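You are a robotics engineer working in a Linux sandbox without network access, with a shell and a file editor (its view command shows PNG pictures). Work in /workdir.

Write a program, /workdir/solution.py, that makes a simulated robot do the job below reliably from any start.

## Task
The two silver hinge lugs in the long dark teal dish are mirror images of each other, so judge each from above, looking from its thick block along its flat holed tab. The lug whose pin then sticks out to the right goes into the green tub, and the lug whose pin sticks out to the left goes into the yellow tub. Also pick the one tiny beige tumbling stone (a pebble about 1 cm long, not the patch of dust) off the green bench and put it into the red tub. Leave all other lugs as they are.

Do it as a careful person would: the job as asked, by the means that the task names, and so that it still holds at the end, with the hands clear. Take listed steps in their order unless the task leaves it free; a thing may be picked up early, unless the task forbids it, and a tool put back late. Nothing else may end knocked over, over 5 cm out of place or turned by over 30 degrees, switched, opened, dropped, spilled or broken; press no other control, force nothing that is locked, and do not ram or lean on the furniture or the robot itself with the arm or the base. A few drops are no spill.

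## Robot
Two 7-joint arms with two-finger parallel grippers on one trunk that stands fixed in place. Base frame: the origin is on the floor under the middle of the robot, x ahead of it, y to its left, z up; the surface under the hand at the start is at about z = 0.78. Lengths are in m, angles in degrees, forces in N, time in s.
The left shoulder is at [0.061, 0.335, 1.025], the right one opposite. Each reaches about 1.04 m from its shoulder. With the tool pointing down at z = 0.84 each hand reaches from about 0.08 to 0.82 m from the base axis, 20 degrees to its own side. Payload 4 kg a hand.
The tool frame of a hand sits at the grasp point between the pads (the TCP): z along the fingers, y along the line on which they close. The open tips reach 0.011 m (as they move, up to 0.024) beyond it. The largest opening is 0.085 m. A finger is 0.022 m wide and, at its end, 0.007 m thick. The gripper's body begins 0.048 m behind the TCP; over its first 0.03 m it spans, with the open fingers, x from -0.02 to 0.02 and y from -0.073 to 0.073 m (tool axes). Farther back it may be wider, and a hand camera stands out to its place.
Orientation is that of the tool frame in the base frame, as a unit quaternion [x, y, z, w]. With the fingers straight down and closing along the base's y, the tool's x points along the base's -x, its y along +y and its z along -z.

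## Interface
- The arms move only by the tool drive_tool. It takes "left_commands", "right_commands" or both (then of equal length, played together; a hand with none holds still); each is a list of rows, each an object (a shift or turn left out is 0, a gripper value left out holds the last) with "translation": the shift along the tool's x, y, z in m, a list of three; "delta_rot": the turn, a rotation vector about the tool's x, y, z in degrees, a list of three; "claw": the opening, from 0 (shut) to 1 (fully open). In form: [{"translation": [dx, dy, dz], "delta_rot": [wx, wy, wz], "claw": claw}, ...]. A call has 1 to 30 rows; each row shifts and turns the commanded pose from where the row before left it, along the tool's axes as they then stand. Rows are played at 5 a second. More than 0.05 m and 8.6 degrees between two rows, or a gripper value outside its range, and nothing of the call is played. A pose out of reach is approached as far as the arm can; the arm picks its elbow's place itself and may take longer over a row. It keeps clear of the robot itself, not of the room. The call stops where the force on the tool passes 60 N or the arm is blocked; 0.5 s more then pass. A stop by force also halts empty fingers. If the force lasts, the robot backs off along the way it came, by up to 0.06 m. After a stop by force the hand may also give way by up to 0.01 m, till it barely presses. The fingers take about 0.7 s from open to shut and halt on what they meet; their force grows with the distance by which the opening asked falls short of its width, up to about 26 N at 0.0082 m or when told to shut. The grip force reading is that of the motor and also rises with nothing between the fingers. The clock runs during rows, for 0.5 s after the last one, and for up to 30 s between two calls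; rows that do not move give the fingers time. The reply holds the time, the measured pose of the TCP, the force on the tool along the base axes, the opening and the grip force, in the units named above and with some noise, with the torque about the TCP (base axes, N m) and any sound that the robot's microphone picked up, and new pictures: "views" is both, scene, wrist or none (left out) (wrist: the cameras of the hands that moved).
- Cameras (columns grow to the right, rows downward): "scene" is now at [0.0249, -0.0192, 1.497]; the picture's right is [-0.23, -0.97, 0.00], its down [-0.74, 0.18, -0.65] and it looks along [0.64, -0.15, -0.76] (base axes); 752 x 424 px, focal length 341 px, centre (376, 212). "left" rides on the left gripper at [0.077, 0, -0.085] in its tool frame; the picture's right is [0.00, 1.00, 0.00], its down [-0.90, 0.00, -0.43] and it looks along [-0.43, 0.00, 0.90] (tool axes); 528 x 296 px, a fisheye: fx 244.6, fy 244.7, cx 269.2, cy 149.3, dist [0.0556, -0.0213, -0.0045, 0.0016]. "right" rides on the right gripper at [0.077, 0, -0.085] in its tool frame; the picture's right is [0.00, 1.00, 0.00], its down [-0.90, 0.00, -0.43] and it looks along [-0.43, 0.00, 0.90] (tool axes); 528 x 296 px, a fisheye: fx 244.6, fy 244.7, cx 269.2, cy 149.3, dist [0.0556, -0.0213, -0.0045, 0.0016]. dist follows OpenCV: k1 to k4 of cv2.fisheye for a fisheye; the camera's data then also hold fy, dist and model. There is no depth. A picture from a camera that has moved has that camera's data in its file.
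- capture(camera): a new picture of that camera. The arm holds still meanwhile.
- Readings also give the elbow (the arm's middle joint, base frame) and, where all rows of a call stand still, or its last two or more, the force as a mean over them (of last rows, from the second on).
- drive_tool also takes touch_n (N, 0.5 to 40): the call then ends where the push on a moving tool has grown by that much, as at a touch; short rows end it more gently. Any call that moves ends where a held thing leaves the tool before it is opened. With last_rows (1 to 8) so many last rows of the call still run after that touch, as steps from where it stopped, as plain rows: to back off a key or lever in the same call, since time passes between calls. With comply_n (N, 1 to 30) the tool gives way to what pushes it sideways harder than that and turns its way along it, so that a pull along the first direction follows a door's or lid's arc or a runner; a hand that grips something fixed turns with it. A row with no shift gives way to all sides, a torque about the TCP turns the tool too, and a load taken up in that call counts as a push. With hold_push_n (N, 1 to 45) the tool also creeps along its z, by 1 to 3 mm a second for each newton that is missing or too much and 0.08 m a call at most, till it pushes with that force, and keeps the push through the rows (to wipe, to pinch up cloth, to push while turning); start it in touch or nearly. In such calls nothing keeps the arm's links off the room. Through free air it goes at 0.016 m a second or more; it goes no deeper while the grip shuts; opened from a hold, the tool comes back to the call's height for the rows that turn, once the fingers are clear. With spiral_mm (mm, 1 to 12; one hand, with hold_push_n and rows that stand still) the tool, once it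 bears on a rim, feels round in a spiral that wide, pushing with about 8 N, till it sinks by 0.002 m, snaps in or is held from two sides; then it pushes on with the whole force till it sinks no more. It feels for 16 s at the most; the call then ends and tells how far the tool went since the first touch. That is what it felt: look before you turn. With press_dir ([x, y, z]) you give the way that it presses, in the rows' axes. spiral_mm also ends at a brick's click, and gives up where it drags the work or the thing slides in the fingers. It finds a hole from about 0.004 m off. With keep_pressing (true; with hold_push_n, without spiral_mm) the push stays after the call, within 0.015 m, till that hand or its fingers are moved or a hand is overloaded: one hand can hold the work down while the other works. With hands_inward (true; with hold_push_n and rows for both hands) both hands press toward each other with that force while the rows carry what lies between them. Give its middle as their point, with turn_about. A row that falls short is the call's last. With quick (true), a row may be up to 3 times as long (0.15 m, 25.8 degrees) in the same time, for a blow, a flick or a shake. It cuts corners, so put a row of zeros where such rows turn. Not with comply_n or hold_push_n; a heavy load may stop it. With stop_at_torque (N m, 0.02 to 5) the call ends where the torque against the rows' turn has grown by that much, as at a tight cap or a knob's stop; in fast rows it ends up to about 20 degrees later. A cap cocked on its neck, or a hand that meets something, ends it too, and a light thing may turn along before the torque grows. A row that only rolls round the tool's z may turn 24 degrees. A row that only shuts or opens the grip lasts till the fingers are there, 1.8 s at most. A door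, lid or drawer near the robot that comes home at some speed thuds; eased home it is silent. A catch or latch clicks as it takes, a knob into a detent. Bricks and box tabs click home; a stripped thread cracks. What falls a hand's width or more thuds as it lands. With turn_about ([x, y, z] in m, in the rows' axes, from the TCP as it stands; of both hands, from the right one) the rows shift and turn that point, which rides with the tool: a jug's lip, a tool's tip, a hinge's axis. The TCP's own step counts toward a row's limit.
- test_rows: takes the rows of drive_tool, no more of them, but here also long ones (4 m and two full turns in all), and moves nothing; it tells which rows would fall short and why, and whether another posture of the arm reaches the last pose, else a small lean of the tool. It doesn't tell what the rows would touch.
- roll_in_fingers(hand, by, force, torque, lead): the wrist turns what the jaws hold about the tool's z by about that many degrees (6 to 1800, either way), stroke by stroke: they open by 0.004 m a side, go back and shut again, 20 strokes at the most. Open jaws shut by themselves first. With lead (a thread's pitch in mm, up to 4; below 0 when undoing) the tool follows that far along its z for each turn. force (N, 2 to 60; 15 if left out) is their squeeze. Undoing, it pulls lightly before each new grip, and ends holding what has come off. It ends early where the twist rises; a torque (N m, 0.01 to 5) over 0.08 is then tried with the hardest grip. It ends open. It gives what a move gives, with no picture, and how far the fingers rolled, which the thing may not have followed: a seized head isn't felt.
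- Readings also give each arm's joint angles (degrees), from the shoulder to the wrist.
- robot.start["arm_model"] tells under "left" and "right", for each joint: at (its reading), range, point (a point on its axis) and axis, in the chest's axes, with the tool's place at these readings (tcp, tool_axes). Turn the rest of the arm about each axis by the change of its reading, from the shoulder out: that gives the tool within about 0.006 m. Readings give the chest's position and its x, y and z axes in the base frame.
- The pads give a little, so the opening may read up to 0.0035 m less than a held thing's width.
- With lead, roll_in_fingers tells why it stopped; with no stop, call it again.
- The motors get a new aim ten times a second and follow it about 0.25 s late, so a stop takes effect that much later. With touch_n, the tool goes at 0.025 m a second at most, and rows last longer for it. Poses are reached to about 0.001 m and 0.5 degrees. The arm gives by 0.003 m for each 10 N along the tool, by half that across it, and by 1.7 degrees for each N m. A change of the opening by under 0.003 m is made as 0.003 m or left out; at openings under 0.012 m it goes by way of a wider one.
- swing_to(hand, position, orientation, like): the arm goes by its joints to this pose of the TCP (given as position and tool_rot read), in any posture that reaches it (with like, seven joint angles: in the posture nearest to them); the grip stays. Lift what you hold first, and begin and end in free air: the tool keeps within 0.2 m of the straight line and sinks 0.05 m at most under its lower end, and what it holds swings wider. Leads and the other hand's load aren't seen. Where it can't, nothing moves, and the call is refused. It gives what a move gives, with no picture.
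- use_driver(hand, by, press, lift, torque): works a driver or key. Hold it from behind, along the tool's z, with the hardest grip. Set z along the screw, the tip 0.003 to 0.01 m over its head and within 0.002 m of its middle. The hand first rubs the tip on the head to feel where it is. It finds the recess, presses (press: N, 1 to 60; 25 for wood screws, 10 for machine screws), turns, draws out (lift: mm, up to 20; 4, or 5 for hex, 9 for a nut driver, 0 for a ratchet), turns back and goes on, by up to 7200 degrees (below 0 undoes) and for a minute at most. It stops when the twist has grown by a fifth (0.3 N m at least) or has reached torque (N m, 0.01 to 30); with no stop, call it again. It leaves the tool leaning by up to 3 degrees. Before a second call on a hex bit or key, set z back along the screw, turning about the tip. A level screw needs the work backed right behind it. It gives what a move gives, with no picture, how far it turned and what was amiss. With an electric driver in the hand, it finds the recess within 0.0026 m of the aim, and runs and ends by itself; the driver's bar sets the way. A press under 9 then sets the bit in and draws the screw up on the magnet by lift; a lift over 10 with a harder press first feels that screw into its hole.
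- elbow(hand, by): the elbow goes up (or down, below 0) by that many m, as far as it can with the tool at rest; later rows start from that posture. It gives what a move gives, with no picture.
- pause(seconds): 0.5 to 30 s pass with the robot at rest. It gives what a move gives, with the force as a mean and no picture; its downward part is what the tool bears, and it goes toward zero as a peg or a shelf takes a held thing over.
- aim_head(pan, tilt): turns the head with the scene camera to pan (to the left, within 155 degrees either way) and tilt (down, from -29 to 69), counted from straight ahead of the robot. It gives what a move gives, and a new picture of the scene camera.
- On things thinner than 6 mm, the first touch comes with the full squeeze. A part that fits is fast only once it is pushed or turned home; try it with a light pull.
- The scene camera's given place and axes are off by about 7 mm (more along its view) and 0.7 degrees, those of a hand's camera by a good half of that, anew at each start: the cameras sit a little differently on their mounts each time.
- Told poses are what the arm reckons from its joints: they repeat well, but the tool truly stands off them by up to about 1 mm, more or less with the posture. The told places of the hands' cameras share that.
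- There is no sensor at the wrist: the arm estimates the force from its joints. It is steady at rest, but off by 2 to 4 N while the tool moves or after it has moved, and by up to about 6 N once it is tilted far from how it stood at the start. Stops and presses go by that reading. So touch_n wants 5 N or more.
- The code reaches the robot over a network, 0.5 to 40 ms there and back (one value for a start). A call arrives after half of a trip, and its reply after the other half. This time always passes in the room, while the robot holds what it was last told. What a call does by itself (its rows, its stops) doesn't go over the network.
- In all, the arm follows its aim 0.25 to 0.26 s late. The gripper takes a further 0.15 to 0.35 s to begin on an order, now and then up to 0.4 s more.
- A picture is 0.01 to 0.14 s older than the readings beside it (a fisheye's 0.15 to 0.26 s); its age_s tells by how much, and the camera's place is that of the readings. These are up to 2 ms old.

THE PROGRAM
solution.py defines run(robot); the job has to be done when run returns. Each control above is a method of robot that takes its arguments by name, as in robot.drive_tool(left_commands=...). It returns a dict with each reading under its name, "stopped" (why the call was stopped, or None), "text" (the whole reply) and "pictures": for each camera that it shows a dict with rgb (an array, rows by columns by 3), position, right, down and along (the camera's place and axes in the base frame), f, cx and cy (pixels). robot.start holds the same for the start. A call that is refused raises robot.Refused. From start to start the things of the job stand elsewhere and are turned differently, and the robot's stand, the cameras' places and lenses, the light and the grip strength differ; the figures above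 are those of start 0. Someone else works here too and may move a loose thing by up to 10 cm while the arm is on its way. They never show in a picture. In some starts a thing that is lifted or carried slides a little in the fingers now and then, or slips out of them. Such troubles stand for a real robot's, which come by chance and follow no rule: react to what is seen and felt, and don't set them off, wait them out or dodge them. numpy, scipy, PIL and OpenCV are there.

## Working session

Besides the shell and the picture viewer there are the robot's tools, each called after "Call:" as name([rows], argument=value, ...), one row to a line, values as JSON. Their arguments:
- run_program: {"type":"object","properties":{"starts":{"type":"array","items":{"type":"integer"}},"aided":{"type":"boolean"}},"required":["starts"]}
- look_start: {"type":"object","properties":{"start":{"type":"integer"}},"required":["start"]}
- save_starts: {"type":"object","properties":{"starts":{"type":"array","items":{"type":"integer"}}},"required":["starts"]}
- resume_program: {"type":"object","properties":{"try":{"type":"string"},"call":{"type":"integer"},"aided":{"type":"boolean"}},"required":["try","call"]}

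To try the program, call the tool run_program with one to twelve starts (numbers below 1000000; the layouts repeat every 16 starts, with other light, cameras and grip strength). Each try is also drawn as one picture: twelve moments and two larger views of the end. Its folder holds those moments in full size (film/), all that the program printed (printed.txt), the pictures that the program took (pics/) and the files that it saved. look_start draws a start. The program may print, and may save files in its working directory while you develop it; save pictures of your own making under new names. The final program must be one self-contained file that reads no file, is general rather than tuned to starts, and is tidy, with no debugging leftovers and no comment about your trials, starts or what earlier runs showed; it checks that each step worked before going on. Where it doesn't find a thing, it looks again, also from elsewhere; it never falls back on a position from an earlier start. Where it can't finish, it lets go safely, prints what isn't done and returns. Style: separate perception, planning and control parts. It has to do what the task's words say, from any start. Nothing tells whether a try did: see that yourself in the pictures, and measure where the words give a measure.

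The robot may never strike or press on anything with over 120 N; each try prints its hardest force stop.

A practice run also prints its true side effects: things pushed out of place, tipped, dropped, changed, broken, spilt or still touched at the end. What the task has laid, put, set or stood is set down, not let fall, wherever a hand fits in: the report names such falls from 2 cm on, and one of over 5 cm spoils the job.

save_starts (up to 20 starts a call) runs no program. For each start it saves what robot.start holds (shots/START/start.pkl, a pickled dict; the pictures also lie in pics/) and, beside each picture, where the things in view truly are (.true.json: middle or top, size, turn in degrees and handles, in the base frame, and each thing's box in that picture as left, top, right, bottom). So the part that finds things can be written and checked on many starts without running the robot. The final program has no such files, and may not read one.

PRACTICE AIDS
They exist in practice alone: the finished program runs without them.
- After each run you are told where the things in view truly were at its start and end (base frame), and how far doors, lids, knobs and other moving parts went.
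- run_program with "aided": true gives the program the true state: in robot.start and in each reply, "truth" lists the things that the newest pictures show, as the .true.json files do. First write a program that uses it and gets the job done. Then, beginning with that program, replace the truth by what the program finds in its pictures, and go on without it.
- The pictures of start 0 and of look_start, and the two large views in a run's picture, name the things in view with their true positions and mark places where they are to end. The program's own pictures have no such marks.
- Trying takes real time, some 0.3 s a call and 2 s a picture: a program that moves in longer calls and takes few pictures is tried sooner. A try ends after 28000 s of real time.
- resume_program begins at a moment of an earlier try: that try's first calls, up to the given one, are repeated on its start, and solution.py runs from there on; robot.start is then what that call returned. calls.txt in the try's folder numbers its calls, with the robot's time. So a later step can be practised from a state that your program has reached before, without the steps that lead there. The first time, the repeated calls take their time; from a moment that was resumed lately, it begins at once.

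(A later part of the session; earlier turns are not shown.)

View /tmp/o.png

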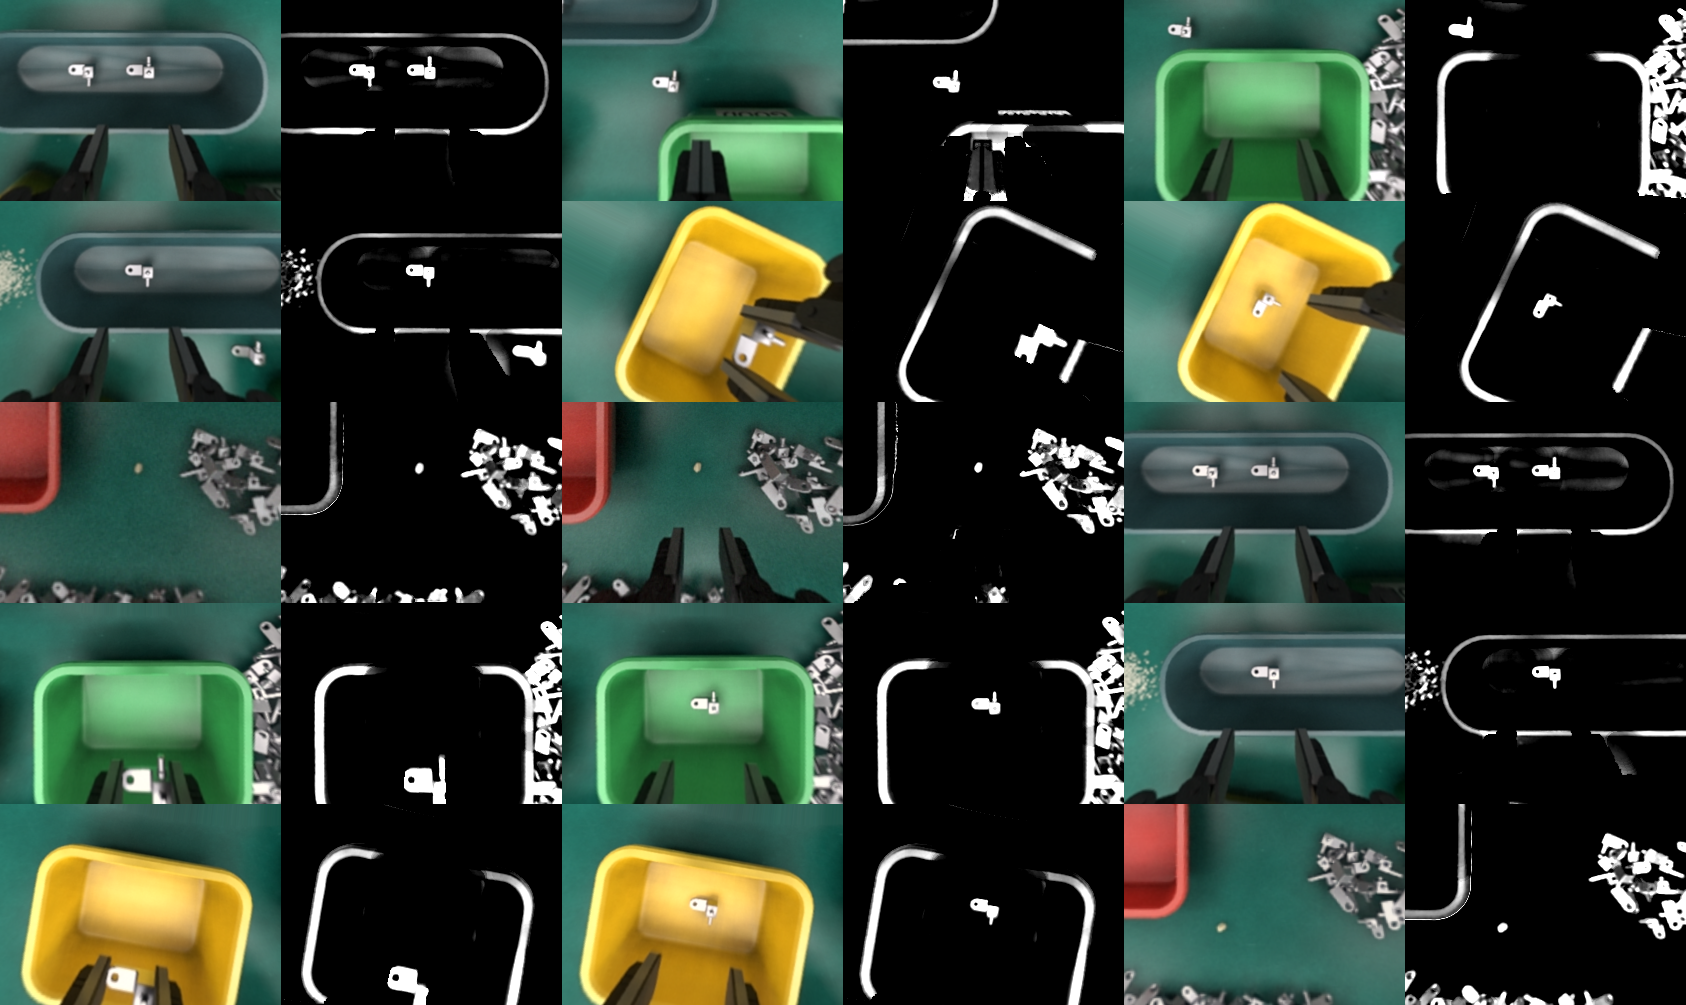

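```bash
cd /workdir && ls -la . src runs && cat src/a_head.py src/b_view.py
```

```text
.:
total 64
drwxr-xr-x  7 agent agent 4096 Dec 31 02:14 .
drwxr-xr-x 22 root  root  4096 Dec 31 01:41 ..
-rw-r--r--  1 agent agent 1155 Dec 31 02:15 devlib.py
-rw-r--r--  1 agent agent 2672 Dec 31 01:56 explore1.py
-rw-r--r--  1 agent agent 5251 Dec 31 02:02 explore2.py
-rw-r--r--  1 agent agent  968 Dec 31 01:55 geo.py
-rw-r--r--  1 agent agent  729 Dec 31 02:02 mont.py
drwxr-xr-x  2 agent agent 4096 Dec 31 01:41 pics
drwxr-xr-x 13 agent agent 4096 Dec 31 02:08 runs
drwxr-xr-x 18 agent agent 4096 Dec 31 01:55 shots
-rw-r--r--  1 agent agent 4888 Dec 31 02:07 solution.py
drwxr-xr-x  2 agent agent 4096 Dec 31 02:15 src
drwxr-xr-x  3 agent agent 4096 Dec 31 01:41 start0
-rw-r--r--  1 agent agent 1478 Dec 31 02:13 t_cal.py

runs:
total 52
drwxr-xr-x 13 agent agent 4096 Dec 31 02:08 .
drwxr-xr-x  7 agent agent 4096 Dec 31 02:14 ..
drwxr-xr-x  4 agent agent 4096 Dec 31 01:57 002_start0
drwxr-xr-x  4 agent agent 4096 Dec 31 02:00 003_start0
drwxr-xr-x  4 agent agent 4096 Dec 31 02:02 004_start0
drwxr-xr-x  4 agent agent 4096 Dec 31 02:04 005_start1
drwxr-xr-x  4 agent agent 4096 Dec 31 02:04 005_start11
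drwxr-xr-x  4 agent agent 4096 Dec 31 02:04 005_start2
drwxr-xr-x  4 agent agent 4096 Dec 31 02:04 005_start3
drwxr-xr-x  4 agent agent 4096 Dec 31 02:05 005_start4
drwxr-xr-x  4 agent agent 4096 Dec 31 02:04 005_start6
drwxr-xr-x  4 agent agent 4096 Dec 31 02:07 006_start5
drwxr-xr-x  4 agent agent 4096 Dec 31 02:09 007_start5

src:
total 36
drwxr-xr-x 2 agent agent  4096 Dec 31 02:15 .
drwxr-xr-x 7 agent agent  4096 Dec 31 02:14 ..
-rw-r--r-- 1 agent agent  5278 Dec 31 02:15 a_head.py
-rw-r--r-- 1 agent agent 10315 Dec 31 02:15 b_view.py
-rw-r--r-- 1 agent agent  6902 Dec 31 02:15 c_parts.py
"""Sort the two hinge lugs in the dish by the side of their pin, and bin the tumbling stone.

The file has five parts: the shapes of the things, perception (pictures to places),
planning (places to hand poses), control (hand poses to robot calls) and the job itself.
Lengths are in metres and angles in degrees; places are in the base frame.
"""
from dataclasses import dataclass, replace
from functools import cached_property
from itertools import product

import cv2
import numpy as np
from scipy import ndimage, optimize
from scipy.spatial.transform import Rotation

# ======================================================================================
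# Shapes
# ======================================================================================

BENCH_Z = 0.78
CLUTTER_HEIGHT = 0.04       # how high loose parts are taken to be heaped on the bench
FULL_OPENING = 0.085
PAD_HALF_WIDTH = 0.011
PAD_THICKNESS = 0.007

# A lug, measured from the middle of its block: "along" runs down the tab, "across" to its left.
BLOCK_HALF, BLOCK_HEIGHT = 0.0055, 0.011
TAB_END, TAB_HEIGHT, HOLE_AT = 0.0225, 0.003, 0.0172
PIN_END, PIN_HEIGHT = 0.0155, 0.007


def unit(angle):
    """The level direction that lies this far to the left of the base's x."""
    return np.array([np.cos(np.radians(angle)), np.sin(np.radians(angle))])


def turned(xy, angle):
    """Level vectors turned to the left by the angle."""
    return xy[..., :1] * unit(angle) + xy[..., 1:2] * unit(angle + 90)


def at_height(xy, z):
    xy = np.asarray(xy, float)
    return np.concatenate([xy, np.broadcast_to(z, xy.shape[:-1])[..., None]], axis=-1)


def wrapped(angle, period=360):
    return (angle + period / 2) % period - period / 2


@dataclass(frozen=True)
class VesselShape:
    """An open vessel with sloping walls; sections are (length, width, corner radius)."""
    rim: tuple
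    floor: tuple
    height: float
    wall: float
    floor_height: float = 0.004


TUB = VesselShape(rim=(0.156, 0.117, 0.026), floor=(0.118, 0.080, 0.008), height=0.055, wall=0.005)
DISH = VesselShape(rim=(0.243, 0.082, 0.039), floor=(0.212, 0.049, 0.023), height=0.045, wall=0.004)
VESSEL_SHAPES = {"dish": DISH, "green tub": TUB, "yellow tub": TUB, "red tub": TUB}


@dataclass(frozen=True, eq=False)
class Vessel:
    name: str
    xy: np.ndarray
    yaw: float
    fit: float = 1.0

    @property
    def shape(self):
        return VESSEL_SHAPES[self.name]

    @property
    def floor_z(self):
        return BENCH_Z + self.shape.floor_height

    @property
    def rim_z(self):
        return BENCH_Z + self.shape.height

    def outside(self, xy, level=1.0):
        """Signed distance from the outer wall at a level from 0 (foot) to 1 (rim)."""
        shape = self.shape
        foot = np.add(shape.floor, (2 * shape.wall, 2 * shape.wall, shape.wall))
        length, width, corner = (low + level * (high - low) for low, high in zip(foot, shape.rim))
        local = np.abs(turned(np.asarray(xy) - self.xy, -self.yaw))
        along = local[..., 0] - length / 2 + corner
        across = local[..., 1] - width / 2 + corner
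        return (np.hypot(np.maximum(along, 0), np.maximum(across, 0))
                + np.minimum(np.maximum(along, across), 0) - corner)

    def holds(self, xy):
        return bool(self.outside(xy, 0.0) < 0)


@dataclass(frozen=True, eq=False)
class Part:
    """A lug or the stone, lying on a floor at height z."""
    kind: str
    xy: np.ndarray
    z: float
    yaw: float                  # of the long side; of an upright lug, from block to tab
    length: float
    width: float
    score: float = 0.0
    pin: str = None             # "left" or "right" for an upright lug, whose xy is its block


def tip_reach(opening):
    """How far the finger tips stand beyond the TCP: they swing on a link as they shut."""
    return np.sqrt(0.0575 ** 2 - (opening / 2 - 0.0057) ** 2) - 0.0332


def gripper_solids(opening):
    """The fingers and their links as stacks of rectangles (x from, x to, y from, y to, z)."""
    inner, tip = opening / 2, tip_reach(opening)
    pad, half = inner + PAD_THICKNESS, PAD_HALF_WIDTH
    finger = [
        [(-half, half, inner, pad, tip), (-half, half, inner, pad, tip - 0.038)],
        [(-0.009, 0.009, pad, pad + 0.007, tip - 0.006), (-0.010, 0.010, pad, pad + 0.008, tip - 0.040)],
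        [(-0.014, 0.014, inner, pad + 0.012, tip - 0.040), (-0.018, 0.018, inner, pad + 0.027, tip - 0.046),
         (-0.019, 0.019, 0.0, max(0.066, pad + 0.025), -0.068)],
    ]
    mirrored = [[(x0, x1, -y1, -y0, z) for x0, x1, y0, y1, z in solid] for solid in finger]
    body = [(-0.012, 0.012, -0.025, 0.025, -0.048), (-0.016, 0.016, -0.045, 0.045, -0.084)]
    return finger + mirrored + [body]


def surface_points(solid, spacing):
    """Points over the sides of a stack of rectangles."""
    points = []
    for low, high in zip(solid, solid[1:]):
        for x0, x1, y0, y1, z in np.linspace(low, high, int(abs(high[4] - low[4]) / spacing) + 2):
            xs = np.linspace(x0, x1, int((x1 - x0) / spacing) + 2)
            ys = np.linspace(y0, y1, int((y1 - y0) / spacing) + 2)
            points += [(x, y, z) for x in xs for y in (y0, y1)]
            points += [(x, y, z) for x in (x0, x1) for y in ys[1:-1]]
    return np.array(points)


# ======================================================================================
# Perception
# ======================================================================================

def ramp(value, low, high):
    return np.clip((value - low) / (high - low), 0, 1).astype(np.float32)


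def disc(radius):
    size = 2 * int(round(radius)) + 1
    return cv2.getStructuringElement(cv2.MORPH_ELLIPSE, (size, size))


def bilinear(image, pixels):
    """The values of a one-channel image at (column, row) places."""
    return ndimage.map_coordinates(image, [pixels[..., 1], pixels[..., 0]], order=1, mode="nearest")


def to_pixels(picture, rays):
    """Pixels of directions given in the camera's own axes."""
    x, y, z = np.moveaxis(rays, -1, 0)
    if picture.get("model") == "fisheye":
        radius = np.maximum(np.hypot(x, y), 1e-9)
        angle = np.arctan2(radius, z)
        scale = angle * np.polyval([*picture["dist"][::-1], 1], angle ** 2) / radius
    else:
        scale = 1 / np.maximum(z, 1e-6)
    return np.stack([picture["cx"] + picture["f"] * x * scale,
                     picture["cy"] + picture.get("fy", picture["f"]) * y * scale], axis=-1)


def camera_axes(picture):
    return np.array([picture["right"], picture["down"], picture["along"]], float)


def white_balance(picture):
    """Channel gains that make the pale, nearly grey things in the picture grey."""
    rgb = cv2.GaussianBlur(np.asarray(picture["rgb"], np.float32), (0, 0), 1.5).reshape(-1, 3)
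    rgb = rgb[(rgb.min(axis=1) > 70) & (rgb.max(axis=1) < 245)]
    gains = np.ones(3, np.float32)
    for limit in (0.2, 0.12, 0.08):
        balanced = rgb * gains
        grey = rgb[np.ptp(balanced, axis=1) < limit * balanced.max(axis=1)]
        if len(grey) > 200:
            gains = np.median(grey[:, 1:2] / grey, axis=0)
    return gains


@dataclass(frozen=True, eq=False)
class Shot:
    """A picture of a hand's camera, with the state of that hand."""
    picture: dict
    tcp: np.ndarray
    rotation: np.ndarray
    opening: float

    @property
    def axes(self):
        """The camera's axes in the tool frame."""
        return camera_axes(self.picture) @ self.rotation

    @property
    def told_mount(self):
        return (np.asarray(self.picture["position"]) - self.tcp) @ self.rotation


def fingertip_outline(opening):
    """Points on the outline of both pads, each with a step along that outline and one inward."""
    inner, outer = opening / 2, opening / 2 + PAD_THICKNESS
    tip, near = tip_reach(opening), PAD_HALF_WIDTH
    y_step, z_step = np.array([0, 0.001, 0]), np.array([0, 0, 0.001])
    outline = [((near, y, tip), y_step, -z_step) for y in np.linspace(inner + 0.001, outer - 0.001, 8)]
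    outline += [((near, outer, tip - back), z_step, -y_step) for back in np.linspace(0.001, 0.005, 5)]
    if opening > 0.012:
        outline += [((-near, inner, tip - back), z_step, y_step) for back in np.linspace(0.003, 0.03, 10)]
    outline = np.array(outline)
    return np.moveaxis(np.concatenate([outline, outline * (1, -1, 1)]), 1, 0)


def calibrate_mount(opened, shut):
    """The camera's true place on the hand, and how well that fits (0 to 1).

    Two pictures from one pose differ just where the open and the shut fingers are.
    """
    first, second = (cv2.GaussianBlur(np.asarray(shot.picture["rgb"], np.float32), (0, 0), 0.7)
                     for shot in (opened, shut))
    exposure = np.median((first.sum(axis=2) + 1) / (second.sum(axis=2) + 1))
    fingers = np.linalg.norm(first - exposure * second, axis=2)
    edge, along, inward = np.concatenate([fingertip_outline(shot.opening) for shot in (opened, shut)], axis=1)
    told = opened.told_mount

    def pixels(points, mounts):
        return to_pixels(opened.picture, (points - mounts[..., None, :]) @ opened.axes.T)

    tangent = pixels(edge + along, told) - pixels(edge, told)
    normal = tangent[:, ::-1] * (1, -1) / np.linalg.norm(tangent, axis=1, keepdims=True)
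    normal *= np.sign(np.sum(normal * (pixels(edge + inward, told) - pixels(edge, told)), axis=1, keepdims=True))

    def contrast(mounts, reach):
        places = pixels(edge, mounts)
        inside, outside = (bilinear(fingers, places + side * reach * normal) for side in (1, -1))
        return (inside - outside) / (bilinear(fingers, places + 3 * normal) + outside + 15)

    grid = np.array(list(product(np.arange(-0.014, 0.0141, 0.001), repeat=3)))
    mount = told + grid[np.argmax(contrast(told + grid, 2.0).mean(axis=1))]
    places = pixels(edge, mount)
    weight = 1 / (bilinear(fingers, places + 3 * normal) + 15)
    places = pixels(edge, mount + grid / 6)
    steepness = weight * (bilinear(fingers, places + 1.3 * normal) - bilinear(fingers, places - 1.3 * normal))
    mount = mount + grid[np.argmax(steepness.mean(axis=1))] / 6
    return mount, float(contrast(mount, 3.0).mean())


class View:
    """A colour-balanced picture with its camera's place, and what in it is hidden."""

    def __init__(self, picture, gains, shot=None, mount=None):
        self.picture, self.shot, self.mount = picture, shot, mount
        self.rgb = np.asarray(picture["rgb"], np.float32) * gains / np.float32(255)
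        self.axes = camera_axes(picture)
        self.position = np.asarray(picture["position"]) if shot is None else shot.tcp + shot.rotation @ mount

    def project(self, points):
        return to_pixels(self.picture, (points - self.position) @ self.axes.T)

    def slid(self, points, z):
        """Where the sight lines through the points meet the level z."""
        rays = points - self.position
        return self.position[:2] + rays[..., :2] * (z - self.position[2]) / rays[..., 2:]

    @cached_property
    def visible(self):
        """1 where the picture shows the room, 0 on the gripper and outside the lens's circle."""
        visible = (cv2.blur(self.rgb.max(axis=2), (5, 5)) > 0.03).astype(np.uint8)
        for solid in gripper_solids(self.shot.opening) if self.shot else ():
            pixels = to_pixels(self.picture, (surface_points(solid, 0.02) - self.mount) @ self.shot.axes.T)
            cv2.fillConvexPoly(visible, cv2.convexHull(np.round(pixels).astype(np.int32)), 0)
        return cv2.erode(visible, disc(3)).astype(np.float32)

    @cached_property
    def hsv(self):
        return cv2.cvtColor(cv2.GaussianBlur(self.rgb, (0, 0), 1.0), cv2.COLOR_RGB2HSV)

    @cached_property
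    def bench_hue(self):
        hue, saturation, _ = np.moveaxis(self.hsv, -1, 0)
        bench = hue[(np.abs(hue - 167) < 14) & (saturation > 0.3) & (self.visible > 0)]
        return float(np.median(bench)) if len(bench) > 500 else 168.0

    def coloured(self, name):
        """How much each pixel has the colour of the bench or of that vessel, from 0 to 1."""
        hue, saturation, _ = np.moveaxis(self.hsv, -1, 0)
        middle, spread, least = {
            "bench": (self.bench_hue, 14, 0.07), "dish": (self.bench_hue + 22, 13, 0.14),
            "green tub": (133, 16, 0.16), "yellow tub": (42, 14, 0.25), "red tub": (3, 14, 0.25),
        }[name]
        return (ramp(np.abs(wrapped(hue - middle)), spread + 3, spread - 3)
                * ramp(saturation, 0.7 * least, 1.3 * least))


class Plan:
    """A view redrawn as seen from straight above, true for things at the level z."""

    def __init__(self, view, centre, half_size, z, cell):
        self.view, self.z, self.cell = view, z, cell
        self.corner = np.asarray(centre) - half_size
        counts = np.round(2 * np.broadcast_to(half_size, 2) / cell).astype(int) + 1
        self.xy = self.corner + cell * np.moveaxis(np.indices(counts), 0, -1)
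        self.pixels = view.project(at_height(self.xy, z)).astype(np.float32)
        self.visible = cv2.remap(view.visible, self.pixels, None, cv2.INTER_LINEAR) > 0.99

    def draw(self, image):
        return cv2.remap(image, self.pixels, None, cv2.INTER_LINEAR, borderMode=cv2.BORDER_REPLICATE)

    def read(self, grid, xy):
        return bilinear(grid, ((xy - self.corner) / self.cell)[..., ::-1])


def silhouette_distance(view, vessel, xy):
    """Signed distance from the vessel's outline in a plan of that view at the rim's level."""
    points = at_height(xy, vessel.rim_z)
    return np.min([vessel.outside(view.slid(points, BENCH_Z + level * vessel.shape.height), level)
                   for level in (0.1, 0.5, 1.0)], axis=0)


def find_vessel(view, name, centre, half_size):
    """The vessel whose outline best fits its colour within this part of the bench, or None."""
    vessel = Vessel(name, np.zeros(2), 0.0)
    margin = vessel.shape.rim[0] / 2 + 0.03
    colour = view.coloured(name)

    coarse = Plan(view, centre, np.add(half_size, margin), vessel.rim_z, 0.005)
    evidence = (2 * coarse.draw(colour) - 1) * coarse.visible
    span = int(margin / coarse.cell)
    stencil_xy = coarse.cell * (np.moveaxis(np.indices((2 * span + 1,) * 2), 0, -1) - span)
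    matches = []
    for yaw in range(0, 180, 10):
        distance = replace(vessel, yaw=yaw).outside(stencil_xy)
        stencil = (distance < 0).astype(np.float32) - ((distance > 0) & (distance < 0.025))
        match = cv2.matchTemplate(evidence, stencil.astype(np.float32), cv2.TM_CCORR)
        row, column = np.unravel_index(np.argmax(match), match.shape)
        matches.append((match[row, column], yaw, coarse.xy[row + span, column + span]))
    _, yaw, xy = max(matches, key=lambda match: match[0])

    fine = Plan(view, xy, margin, vessel.rim_z, 0.002)
    near = fine.visible & (np.abs(replace(vessel, xy=xy, yaw=yaw).outside(fine.xy) - 0.003) < 0.022)
    places, seen = fine.xy[near], fine.draw(colour)[near]
    if seen.sum() < 300:
        return None

    def moved(change):
        return replace(vessel, xy=xy + change[:2] / 1000, yaw=yaw + change[2])

    def expected(change):
        return 0.5 - 0.5 * np.tanh(silhouette_distance(view, moved(change), places) / 0.002)

    change = optimize.least_squares(lambda change: expected(change) - seen, np.zeros(3), max_nfev=25).x
    model = expected(change)
    overlap = np.minimum(model, seen).sum() / np.maximum(model, seen).sum()
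    in_sight = fine.visible[moved(change).outside(fine.xy) < 0].mean()
    found = replace(moved(change), fit=float(overlap * min(1.0, in_sight / 0.6)))
    return found if found.fit > 0.4 else None
```

```bash
cd /workdir && cat src/c_parts.py devlib.py mont.py /tmp/t.py
```

```text
def metal_map(plan):
    """How much each cell of a plan stands out from its ground as bright or grey metal, 0 to 1."""
    rgb = plan.draw(plan.view.rgb)
    rgb[~plan.visible] = np.median(rgb[plan.visible], axis=0) if plan.visible.any() else 0
    smooth = cv2.GaussianBlur(rgb, (0, 0), 0.0005 / plan.cell)
    white, value = smooth.min(axis=2), smooth.max(axis=2)
    saturation = (value - white) / (value + 0.01)
    ground = disc(0.010 / plan.cell)
    ground_white = cv2.morphologyEx(white, cv2.MORPH_OPEN, ground)
    ground_saturation = cv2.morphologyEx(saturation, cv2.MORPH_CLOSE, ground)
    bright = ramp(white - ground_white, 0.06, 0.30)
    grey = ramp(ground_saturation - saturation, 0.10, 0.35) * ramp(saturation, 0.25, 0.12)
    return np.maximum(bright, grey) * plan.visible


def blobs(plan, mask):
    """For each patch of the mask: its cells, middle, the yaw of its long side, length and width."""
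    count, labels, stats, _ = cv2.connectedComponentsWithStats(mask.astype(np.uint8))
    for index in np.flatnonzero(stats[:count, cv2.CC_STAT_AREA] * plan.cell ** 2 > 8e-6)[1:]:
        cells = labels == index
        xy = plan.xy[cells]
        long_side = np.linalg.eigh(np.cov(xy.T))[1][:, 1]
        yaw = np.degrees(np.arctan2(long_side[1], long_side[0]))
        length, width = np.ptp(turned(xy, -yaw), axis=0) + plan.cell
        yield cells, xy.mean(axis=0), yaw, length, width


def lug_template(pin):
    """Points of an upright lug's top faces (weight above 0) and of the ground just beside them."""
    side = 1 if pin == "left" else -1
    half, gap = BLOCK_HALF, BLOCK_HALF + 0.002
    inner = (-0.004, 0.0, 0.004)
    stretch = np.linspace(gap + 0.002, PIN_END - 0.001, 4)
    tab = np.linspace(0.010, TAB_END - half, 4)
    round_end = [(TAB_END - half, 0) + radius * unit(angle)
                 for radius in (0.004, gap) for angle in range(-60, 61, 30)]
    points = [(along, across, BLOCK_HEIGHT, 1) for along in inner for across in inner if along or across]
    points += [(along, across, TAB_HEIGHT, 1) for along in tab for across in (-0.004, 0.004)]
    points += [(*xy, TAB_HEIGHT, 1) for xy in round_end[:5]]
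    points += [(0, side * across, PIN_HEIGHT, 2) for across in stretch]
    points += [(*xy, TAB_HEIGHT, -1) for xy in round_end[5:]]
    points += [(HOLE_AT, 0, TAB_HEIGHT, -3)]
    points += [(-gap, across, BLOCK_HEIGHT / 2, -1) for across in inner]
    points += [(along, across, TAB_HEIGHT, -1) for along in tab for across in (-gap, gap)]
    points += [(along, side * across, PIN_HEIGHT, -1) for along in (-0.004, 0.004) for across in stretch]
    points += [(0, -side * across, PIN_HEIGHT, -2) for across in stretch]
    points = np.array(points)
    return points[:, :2], points[:, 2], points[:, 3]


def fit_upright_lug(view, xy, z, pin):
    """The best (score, block's place, yaw) of an upright lug with that pin near xy."""
    outline, heights, weights = lug_template(pin)
    white = cv2.GaussianBlur(view.rgb.min(axis=2), (0, 0), 0.5)
    share = np.abs(weights) / np.abs(weights).sum()
    wanted = np.sign(weights) - share @ np.sign(weights)

    def best_of(middles, yaws):
        places = np.array([middles[:, None] + turned(outline - (0.008, 0), yaw) for yaw in yaws])
        seen = bilinear(white, view.project(at_height(places, z + heights)))
        seen -= (seen @ share)[..., None]
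        match = (seen * wanted) @ share / np.sqrt((seen ** 2 @ share + 1e-4) * (wanted ** 2 @ share))
        turn, place = np.unravel_index(np.argmax(match), match.shape)
        return float(match[turn, place]), middles[place], yaws[turn]

    steps = np.array(list(product(range(-5, 6), repeat=2)))
    _, middle, yaw = best_of(xy + 0.0012 * steps, np.arange(0, 360, 8.0))
    score, middle, yaw = best_of(middle + 0.0003 * steps, yaw + np.arange(-8, 8.1, 1.0))
    return score, middle - 0.008 * unit(yaw), wrapped(yaw)


def floor_under(xy, vessels):
    return next((vessel.floor_z for vessel in vessels if vessel.holds(xy)), BENCH_Z)


def find_lugs(view, centre, radius, vessels):
    """The single lugs within a radius; an upright one gets the side of its pin."""
    plan = Plan(view, centre, radius + 0.03, BENCH_Z + 0.008, 0.0007)
    metal = metal_map(plan)
    mask = cv2.morphologyEx((metal > 0.5).astype(np.uint8), cv2.MORPH_CLOSE, disc(0.002 / plan.cell))
    saturation = plan.draw(view.hsv[..., 1])
    lugs = []
    for cells, xy, yaw, length, width in blobs(plan, mask):
        area = cells.sum() * plan.cell ** 2
        if not (90e-6 < area < 700e-6 and length < 0.042 and width > 0.007 and np.linalg.norm(xy - centre) < radius):
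            continue
        if np.percentile(saturation[cells], 30) > 0.16:
            continue
        z = floor_under(xy, vessels)
        xy = view.slid(at_height(xy, plan.z), z + 0.005)
        lug = Part("lug", xy, z, yaw, length, width)
        fits = {pin: fit_upright_lug(view, xy, z, pin) for pin in ("left", "right")}
        pin, other = sorted(fits, key=lambda side: -fits[side][0])
        score, block, tab_yaw = fits[pin]
        if score > 0.72 and score > fits[other][0] + 0.08:
            lug = replace(lug, xy=block, yaw=tab_yaw, pin=pin)
        lugs.append(replace(lug, score=score))
    return lugs


def find_stones(view, centre, radius, vessels):
    """Lone beige lumps of a pebble's size within a radius, the likeliest first."""
    plan = Plan(view, centre, radius + 0.03, BENCH_Z + 0.004, 0.0007 if radius < 0.15 else 0.001)
    rgb = cv2.GaussianBlur(plan.draw(view.rgb), (0, 0), 0.0007 / plan.cell)
    red, green, blue = np.moveaxis(rgb, -1, 0)
    beige = np.minimum(red, green) - blue
    lift = beige - cv2.morphologyEx(beige, cv2.MORPH_OPEN, disc(0.008 / plan.cell))
    mask = (beige > 0.03) & (lift > 0.03) & (green > 0.62 * red) & (blue > 0.4 * green) & plan.visible
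    plain = plan.draw(np.maximum(view.coloured("bench"), view.coloured("red tub")))
    stones = []
    for cells, xy, yaw, length, width in blobs(plan, mask):
        if not (0.004 < length < 0.016 and 0.003 < width and np.linalg.norm(xy - centre) < radius):
            continue
        distance = np.linalg.norm(plan.xy - xy, axis=-1)
        ring = (distance > 0.009) & (distance < 0.016) & plan.visible
        around = (distance > 0.009) & (distance < 0.03) & plan.visible
        if ring.sum() < 20:
            continue
        brightness = np.percentile(green[cells], 75) / np.median(green[ring])
        alone = plain[ring].mean()
        specks = mask[around].sum() / cells.sum()
        if brightness > 1.2 and alone > 0.45 and specks < 0.8:
            z = floor_under(xy, vessels)
            score = alone * min(1.0, np.percentile(beige[cells], 75) / 0.1) * min(1.0, brightness / 1.6)
            stones.append(Part("stone", view.slid(at_height(xy, plan.z), z + 0.004), z, yaw, length, width, score))
    return sorted(stones, key=lambda stone: -stone.score)


import pickle,json,glob,sys
exec(''.join(open(f).read() for f in sorted(glob.glob('/workdir/src/[a-z]_*.py'))))
from mont import montage
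N={'dish':'dark teal weighing dish','green tub':'good tub','yellow tub':'mirror tub','red tub':'scrap tub'}
AX=np.array([[0,1,0],[-0.9031,0,-0.4294],[-0.4294,0,0.9031]]);MT=np.array([0.077,0,-0.0845])
def picshot(p,w):
    R=camera_axes(p).T@AX
    return Shot(p,np.array(p['position'])-R@MT,R,w)
def u8(x): return (np.clip(x,0,1)*255).astype(np.uint8)
W={'dish_closed':0,'dish_open':0.085,'lug':0.04,'lug_low':0.04,'lifted':0.028,'tub':0.028,'released':0.04,'survey_closed':0,'survey_open':0.085,'s1':0,'s2':0,'stone':0.022,'gripped':0.028,'down':0.028}
def old_views(run):
    L=pickle.load(open(run+'/log.pkl','rb'));out=[]
    for h in ['right','left']:
        g=white_balance(L[0]['pictures'][h])
        S=[(r,picshot(r['pictures'][h],W[r['tag']])) for r in L[1:] if h in r['pictures']]
        m,c=calibrate_mount(*[s for r,s in S if r['tag'].endswith(('open','closed'))][::-1]);print(h,np.round((m-MT)*1000,1),round(c,2))
        out+=[(r['tag'],View(s.picture,g,s,m),r['truth']) for r,s in S]
    return out
import sys,pickle,cv2,numpy as np
def montage(ims,cols,path,scale=1.0,labels=None):
    out=[]
    for i,im in enumerate(ims):
        im=np.ascontiguousarray(im)
        if scale!=1: im=cv2.resize(im,None,fx=scale,fy=scale,interpolation=cv2.INTER_AREA if scale<1 else cv2.INTER_CUBIC)
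        else: im=im.copy()
        if labels: cv2.putText(im,str(labels[i]),(3,14),0,0.5,(255,255,0),1)
        out.append(im)
    h=max(i.shape[0] for i in out);w=max(i.shape[1] for i in out)
    W=np.zeros((h*((len(out)+cols-1)//cols),w*cols,3),np.uint8)
    for i,im in enumerate(out):
        if im.ndim==2: im=np.dstack([im]*3)
        W[i//cols*h:i//cols*h+im.shape[0],i%cols*w:i%cols*w+im.shape[1]]=im
    cv2.imwrite(path,W[...,::-1])
import sys,time; sys.path.insert(0,'/workdir')
from devlib import *
ims=[]
for run in ['runs/004_start0','runs/005_start1']:
    V=old_views(run)
    for tag,v,T in V:
        t0=time.time()
        ves=[f for n in N if (f:=find_vessel(v,n,v.position[:2],0.2))]
        o=tag
        for f in ves:
            t=[t for t in T if t['name']==N[f.name]]
            if t: o+=' |%s %.0f %.0f %.0f° %.2f'%(f.name[0],*((f.xy-t[0]['centre'][:2])*1000),wrapped(f.yaw-t[0]['yaw'],180),f.fit)
            else: o+=' |%s %s %.2f'%(f.name[0],f.xy.round(3),f.fit)
        for l in find_lugs(v,v.shot.tcp[:2],0.14,ves): o+=' |L %s %.0f %s %.2f'%(l.xy.round(4),l.yaw,l.pin,l.score)
        for l in find_stones(v,v.shot.tcp[:2],0.25,ves): o+=' |S %s %.0f %.4f %.4f %.2f'%(l.xy.round(4),l.yaw,l.length,l.width,l.score)
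        print(o,'%.1fs'%(time.time()-t0))
        if tag in('lug','released','survey_closed','stone','tub'):
            p=Plan(v,v.shot.tcp[:2],(0.1,0.14),0.788,0.001);ims+=[u8(p.draw(v.rgb)),u8(metal_map(p))]
montage(ims[:30],6,'/tmp/o.png')
```

```bash
cd /workdir && cat solution.py; cat explore1.py | head -120
```

```text
import numpy as np, pickle, cv2
from scipy.spatial.transform import Rotation as Rot
_f=open('out.txt','w')
import builtins
def print(*a): builtins.print(*a,file=_f,flush=True)
SH={'left':np.array([0.061,0.335,1.025]),'right':np.array([0.061,-0.335,1.025])}
def R_down(yaw=0): return Rot.from_euler('z',yaw,degrees=True)*Rot.from_quat([0,1,0,0])
def R_reach(h,p,yaw):
    d=(p-SH[h])[:2];d/=np.linalg.norm(d)
    for lean in range(0,45,1):
        R=Rot.from_rotvec(np.radians(lean)*np.array([d[1],-d[0],0]))*R_down(yaw)
        if np.linalg.norm(p-0.31*R.apply([0,0,1])-SH[h])<0.70: break
    print('lean',lean)
    return R
def reach(w): return 0.011+np.sqrt(0.0575**2-(w/2-0.0057)**2)-0.0442
class A:
    def __init__(s,robot): s.r=robot; s.last=robot.start; s.log=[]; s.T={}
    def move(s,h,p,R,claw=None,step=0.04,still=0,tag='',**kw):
        p=np.array(p,float)
        p0=np.array(s.last[h+'_position']);R0=Rot.from_quat(s.last[h+'_tool_rot'])
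        rv=(R0.inv()*R).as_rotvec()
        n=int(max(1,np.ceil(np.linalg.norm(p-p0)/step),np.ceil(np.degrees(np.linalg.norm(rv))/8)))
        rows=[]
        for i in range(n):
            Ri=R0*Rot.from_rotvec(rv*i/n)
            r={'translation':Ri.inv().apply((np.array(p)-p0)/n).tolist(),'delta_rot':np.degrees(rv/n).tolist()}
            if claw is not None: r['claw']=claw
            rows.append(r)
        rows+=[{'translation':[0,0,0]}]*still
        s.last=s.r.drive_tool(**{h+'_commands':rows},**kw); s.show(h,tag,p)
        return s.last
    def show(s,h,tag,p=None):
        L=s.last
        if not L['text'].startswith('time_s'): print('   TEXT',L['text'].split('time_s')[0])
        print(tag,h[0],'' if p is None else np.round(p,4),L[h+'_position'],L['stopped'],L['time_s'],L[h+'_wrist_force'],L[h+'_gripper_width'],L[h+'_gripper_force'],L.get('sound'))
    def grip(s,h,w):
        s.last=s.r.drive_tool(**{h+'_commands':[{'claw':w/0.085}]}); s.show(h,'grip')
    def cap(s,c,tag=''):
        r=s.r.capture(camera=c); r['tag']=tag; r['pose']={k:v for k,v in s.last.items() if k!='pictures'}; s.log.append(r); s.upd(r['truth']); return r
    def upd(s,T):
        for t in T:
            if t['name']=='hinge lug':
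                if 'hinge lug' not in s.T and t['centre'][1]>-0.2: continue
                if 'good tub' in s.T and t['centre'][1]>s.T['good tub']['centre'][1]+0.05: continue
            if t['name'] in s.T and np.linalg.norm(np.array(s.T[t['name']]['centre'])-t['centre'])>0.002: print('   moved',t['name'],t['centre'],t['yaw'],t['tilt'])
            s.T[t['name']]=t

def run(robot):
    a=A(robot); a.upd(robot.start['truth']); a.log.append(robot.start)
    C=lambda n: np.array(a.T[n]['centre'])
    a.move('left',[0.42,0.42,1.05],R_down())
    # block grip
    c=C('hinge lug')+[0.005,0.0087,0]
    a.move('right',[c[0],c[1],0.86],R_down(),claw=0.022/0.085,still=2);a.cap('right','a')
    a.move('right',[c[0],c[1],0.784+reach(0.022)+0.008],R_down(),still=2)
    a.move('right',[c[0],c[1],0.784+reach(0.022)-0.003],R_down(),step=0.001,touch_n=5,tag='touch')
    z=a.last['right_position'][2]; print('tab top',z-reach(0.022))
    a.move('right',[c[0],c[1],z+0.0012],R_down(),still=1)
    a.grip('right',0.0);a.cap('right','gripped')
    a.move('right',[c[0],c[1],0.88],R_down(),step=0.02);a.cap('right','lifted')
    a.move('right',[0.45,-0.1,1.15],R_down(),step=0.03)
    B=Rot.from_euler('x',85,degrees=True)
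    a.move('right',[0.30,0.03,1.33],B*R_down(-30),step=0.03)
    r=robot.aim_head(pan=0,tilt=35);a.cap('scene','g1')
    a.move('right',[0.30,0.03,1.33],B*R_down(-120),step=0.03);a.cap('scene','g2')
    a.move('right',[0.30,0.03,1.33],B*R_down(-140),step=0.03);a.cap('scene','g2')
    a.move('right',[0.30,0.03,1.33],B*R_down(-50),step=0.03);a.cap('scene','g2')
    a.move('right',[0.45,-0.25,1.15],R_down(),step=0.03)
    red=C('scrap tub')
    a.move('left',[red[0]+0.05,red[1]+0.15,0.9],R_down(),claw=0.02/0.085,still=2);a.cap('left','s1')
    c=C('tumbling stone');yaw=(a.T['tumbling stone']['yaw']+180-20)%180-160;print(a.T['tumbling stone'],yaw, a.last['text'])
    yaw=0
    a.move('left',[c[0],c[1],0.78+reach(0.02)+0.008],R_down(yaw),still=2);a.cap('left','s1')
    a.move('left',[c[0],c[1],0.78+reach(0.02)-0.004],R_down(yaw),step=0.001,touch_n=5,tag='touch')
    z=a.last['left_position'][2]; print('bench',z-reach(0.02))
    a.move('left',[c[0],c[1],z+0.0008],R_down(yaw),still=1)
    a.grip('left',0.0);a.cap('left','gripped')
    a.move('left',[c[0],c[1],0.88],R_down(yaw),step=0.02);a.cap('left','lifted')
    a.move('left',[red[0],red[1],0.88],R_down(yaw),step=0.02);a.cap('left','tub')
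    a.move('left',[red[0],red[1],0.82],R_down(yaw),step=0.02)
    a.move('left',[red[0],red[1],0.80],R_down(yaw),step=0.001,touch_n=5)
    a.grip('left',0.02)
    a.move('left',[red[0],red[1],0.88],R_down(yaw),step=0.02);a.cap('left','tub')
    pickle.dump(a.log,open('log.pkl','wb'))
import numpy as np, pickle
from scipy.spatial.transform import Rotation as Rot
def R_down(yaw=0,pitch=0,roll=0):
    return Rot.from_euler('z',yaw,degrees=True)*Rot.from_euler('y',pitch,degrees=True)*Rot.from_euler('x',roll,degrees=True)*Rot.from_quat([0,1,0,0])
class A:
    def __init__(s,robot): s.r=robot; s.last=robot.start; s.log=[]
    def move(s,h,p,R,claw=None,views=None,step=0.04,**kw):
        p0=np.array(s.last[h+'_position']);R0=Rot.from_quat(s.last[h+'_tool_rot'])
        rv=(R0.inv()*R).as_rotvec()
        n=int(max(1,np.ceil(np.linalg.norm(p-p0)/step),np.ceil(np.degrees(np.linalg.norm(rv))/8)))
        rows=[]
        for i in range(n):
            Ri=R0*Rot.from_rotvec(rv*i/n)
            r={'translation':Ri.inv().apply((np.array(p)-p0)/n).tolist(),'delta_rot':np.degrees(rv/n).tolist()}
            if claw is not None: r['claw']=claw
            rows.append(r)
        s.last=s.r.drive_tool(**{h+'_commands':rows},**kw)
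        print(h,np.round(p,4),s.last[h+'_position'],s.last['stopped'],s.last['time_s'],s.last[h+'_wrist_force'],s.last[h+'_gripper_width'],s.last[h+'_joint angles'])
        return s.last
    def cap(s,c):
        r=s.r.capture(camera=c); s.log.append(r); print(r['text'][:60], [ (t['name'],t['centre'],t['size'],t['yaw']) for t in r.get('truth',[]) if 'stone' in t['name']] if isinstance(r.get('truth'),list) else r.get('truth')); return r
def run(robot):
    a=A(robot)
    T=robot.start['truth']
    if isinstance(T,dict): T=T['things']
    d=[t for t in T if 'dish' in t['name']][0]['centre']
    red=[t for t in T if 'scrap' in t['name']][0]['centre']
    a.move('right',np.array([d[0],d[1],0.95]),R_down());a.cap('right')
    a.move('right',np.array([d[0]+0.01,d[1]-0.01,0.87]),R_down());a.cap('right')
    a.move('right',np.array([d[0]+0.05,d[1]-0.01,0.87]),R_down());a.cap('right')
    a.move('right',np.array([d[0]+0.07,d[1]+0.02,0.87]),R_down());a.cap('right')
    a.move('right',np.array([d[0]+0.07,d[1]-0.04,0.87]),R_down());a.cap('right')
    a.move('right',np.array([d[0],d[1],0.87]),R_down(90));a.cap('right')
    a.move('right',np.array([d[0],d[1],0.95]),R_down(0));
    a.move('left',np.array([red[0]+0.02,red[1]+0.15,1.0]),R_down());a.cap('left')
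    a.move('left',np.array([red[0]+0.04,red[1]+0.15,0.92]),R_down());a.cap('left')
    a.move('left',np.array([red[0]+0.04,red[1]+0.15,0.87]),R_down());a.cap('left')
    r=a.move('left',np.array([red[0]+0.04,red[1]+0.15,0.87]),R_down(),claw=0.3);a.cap('left')
    r=a.move('left',np.array([red[0]+0.04,red[1]+0.15,0.87]),R_down(),claw=0.0);a.cap('left')
    print(r['text']); print(r.keys())
    a.cap('scene')
    pickle.dump(a.log,open('explore1.pkl','wb'))
```

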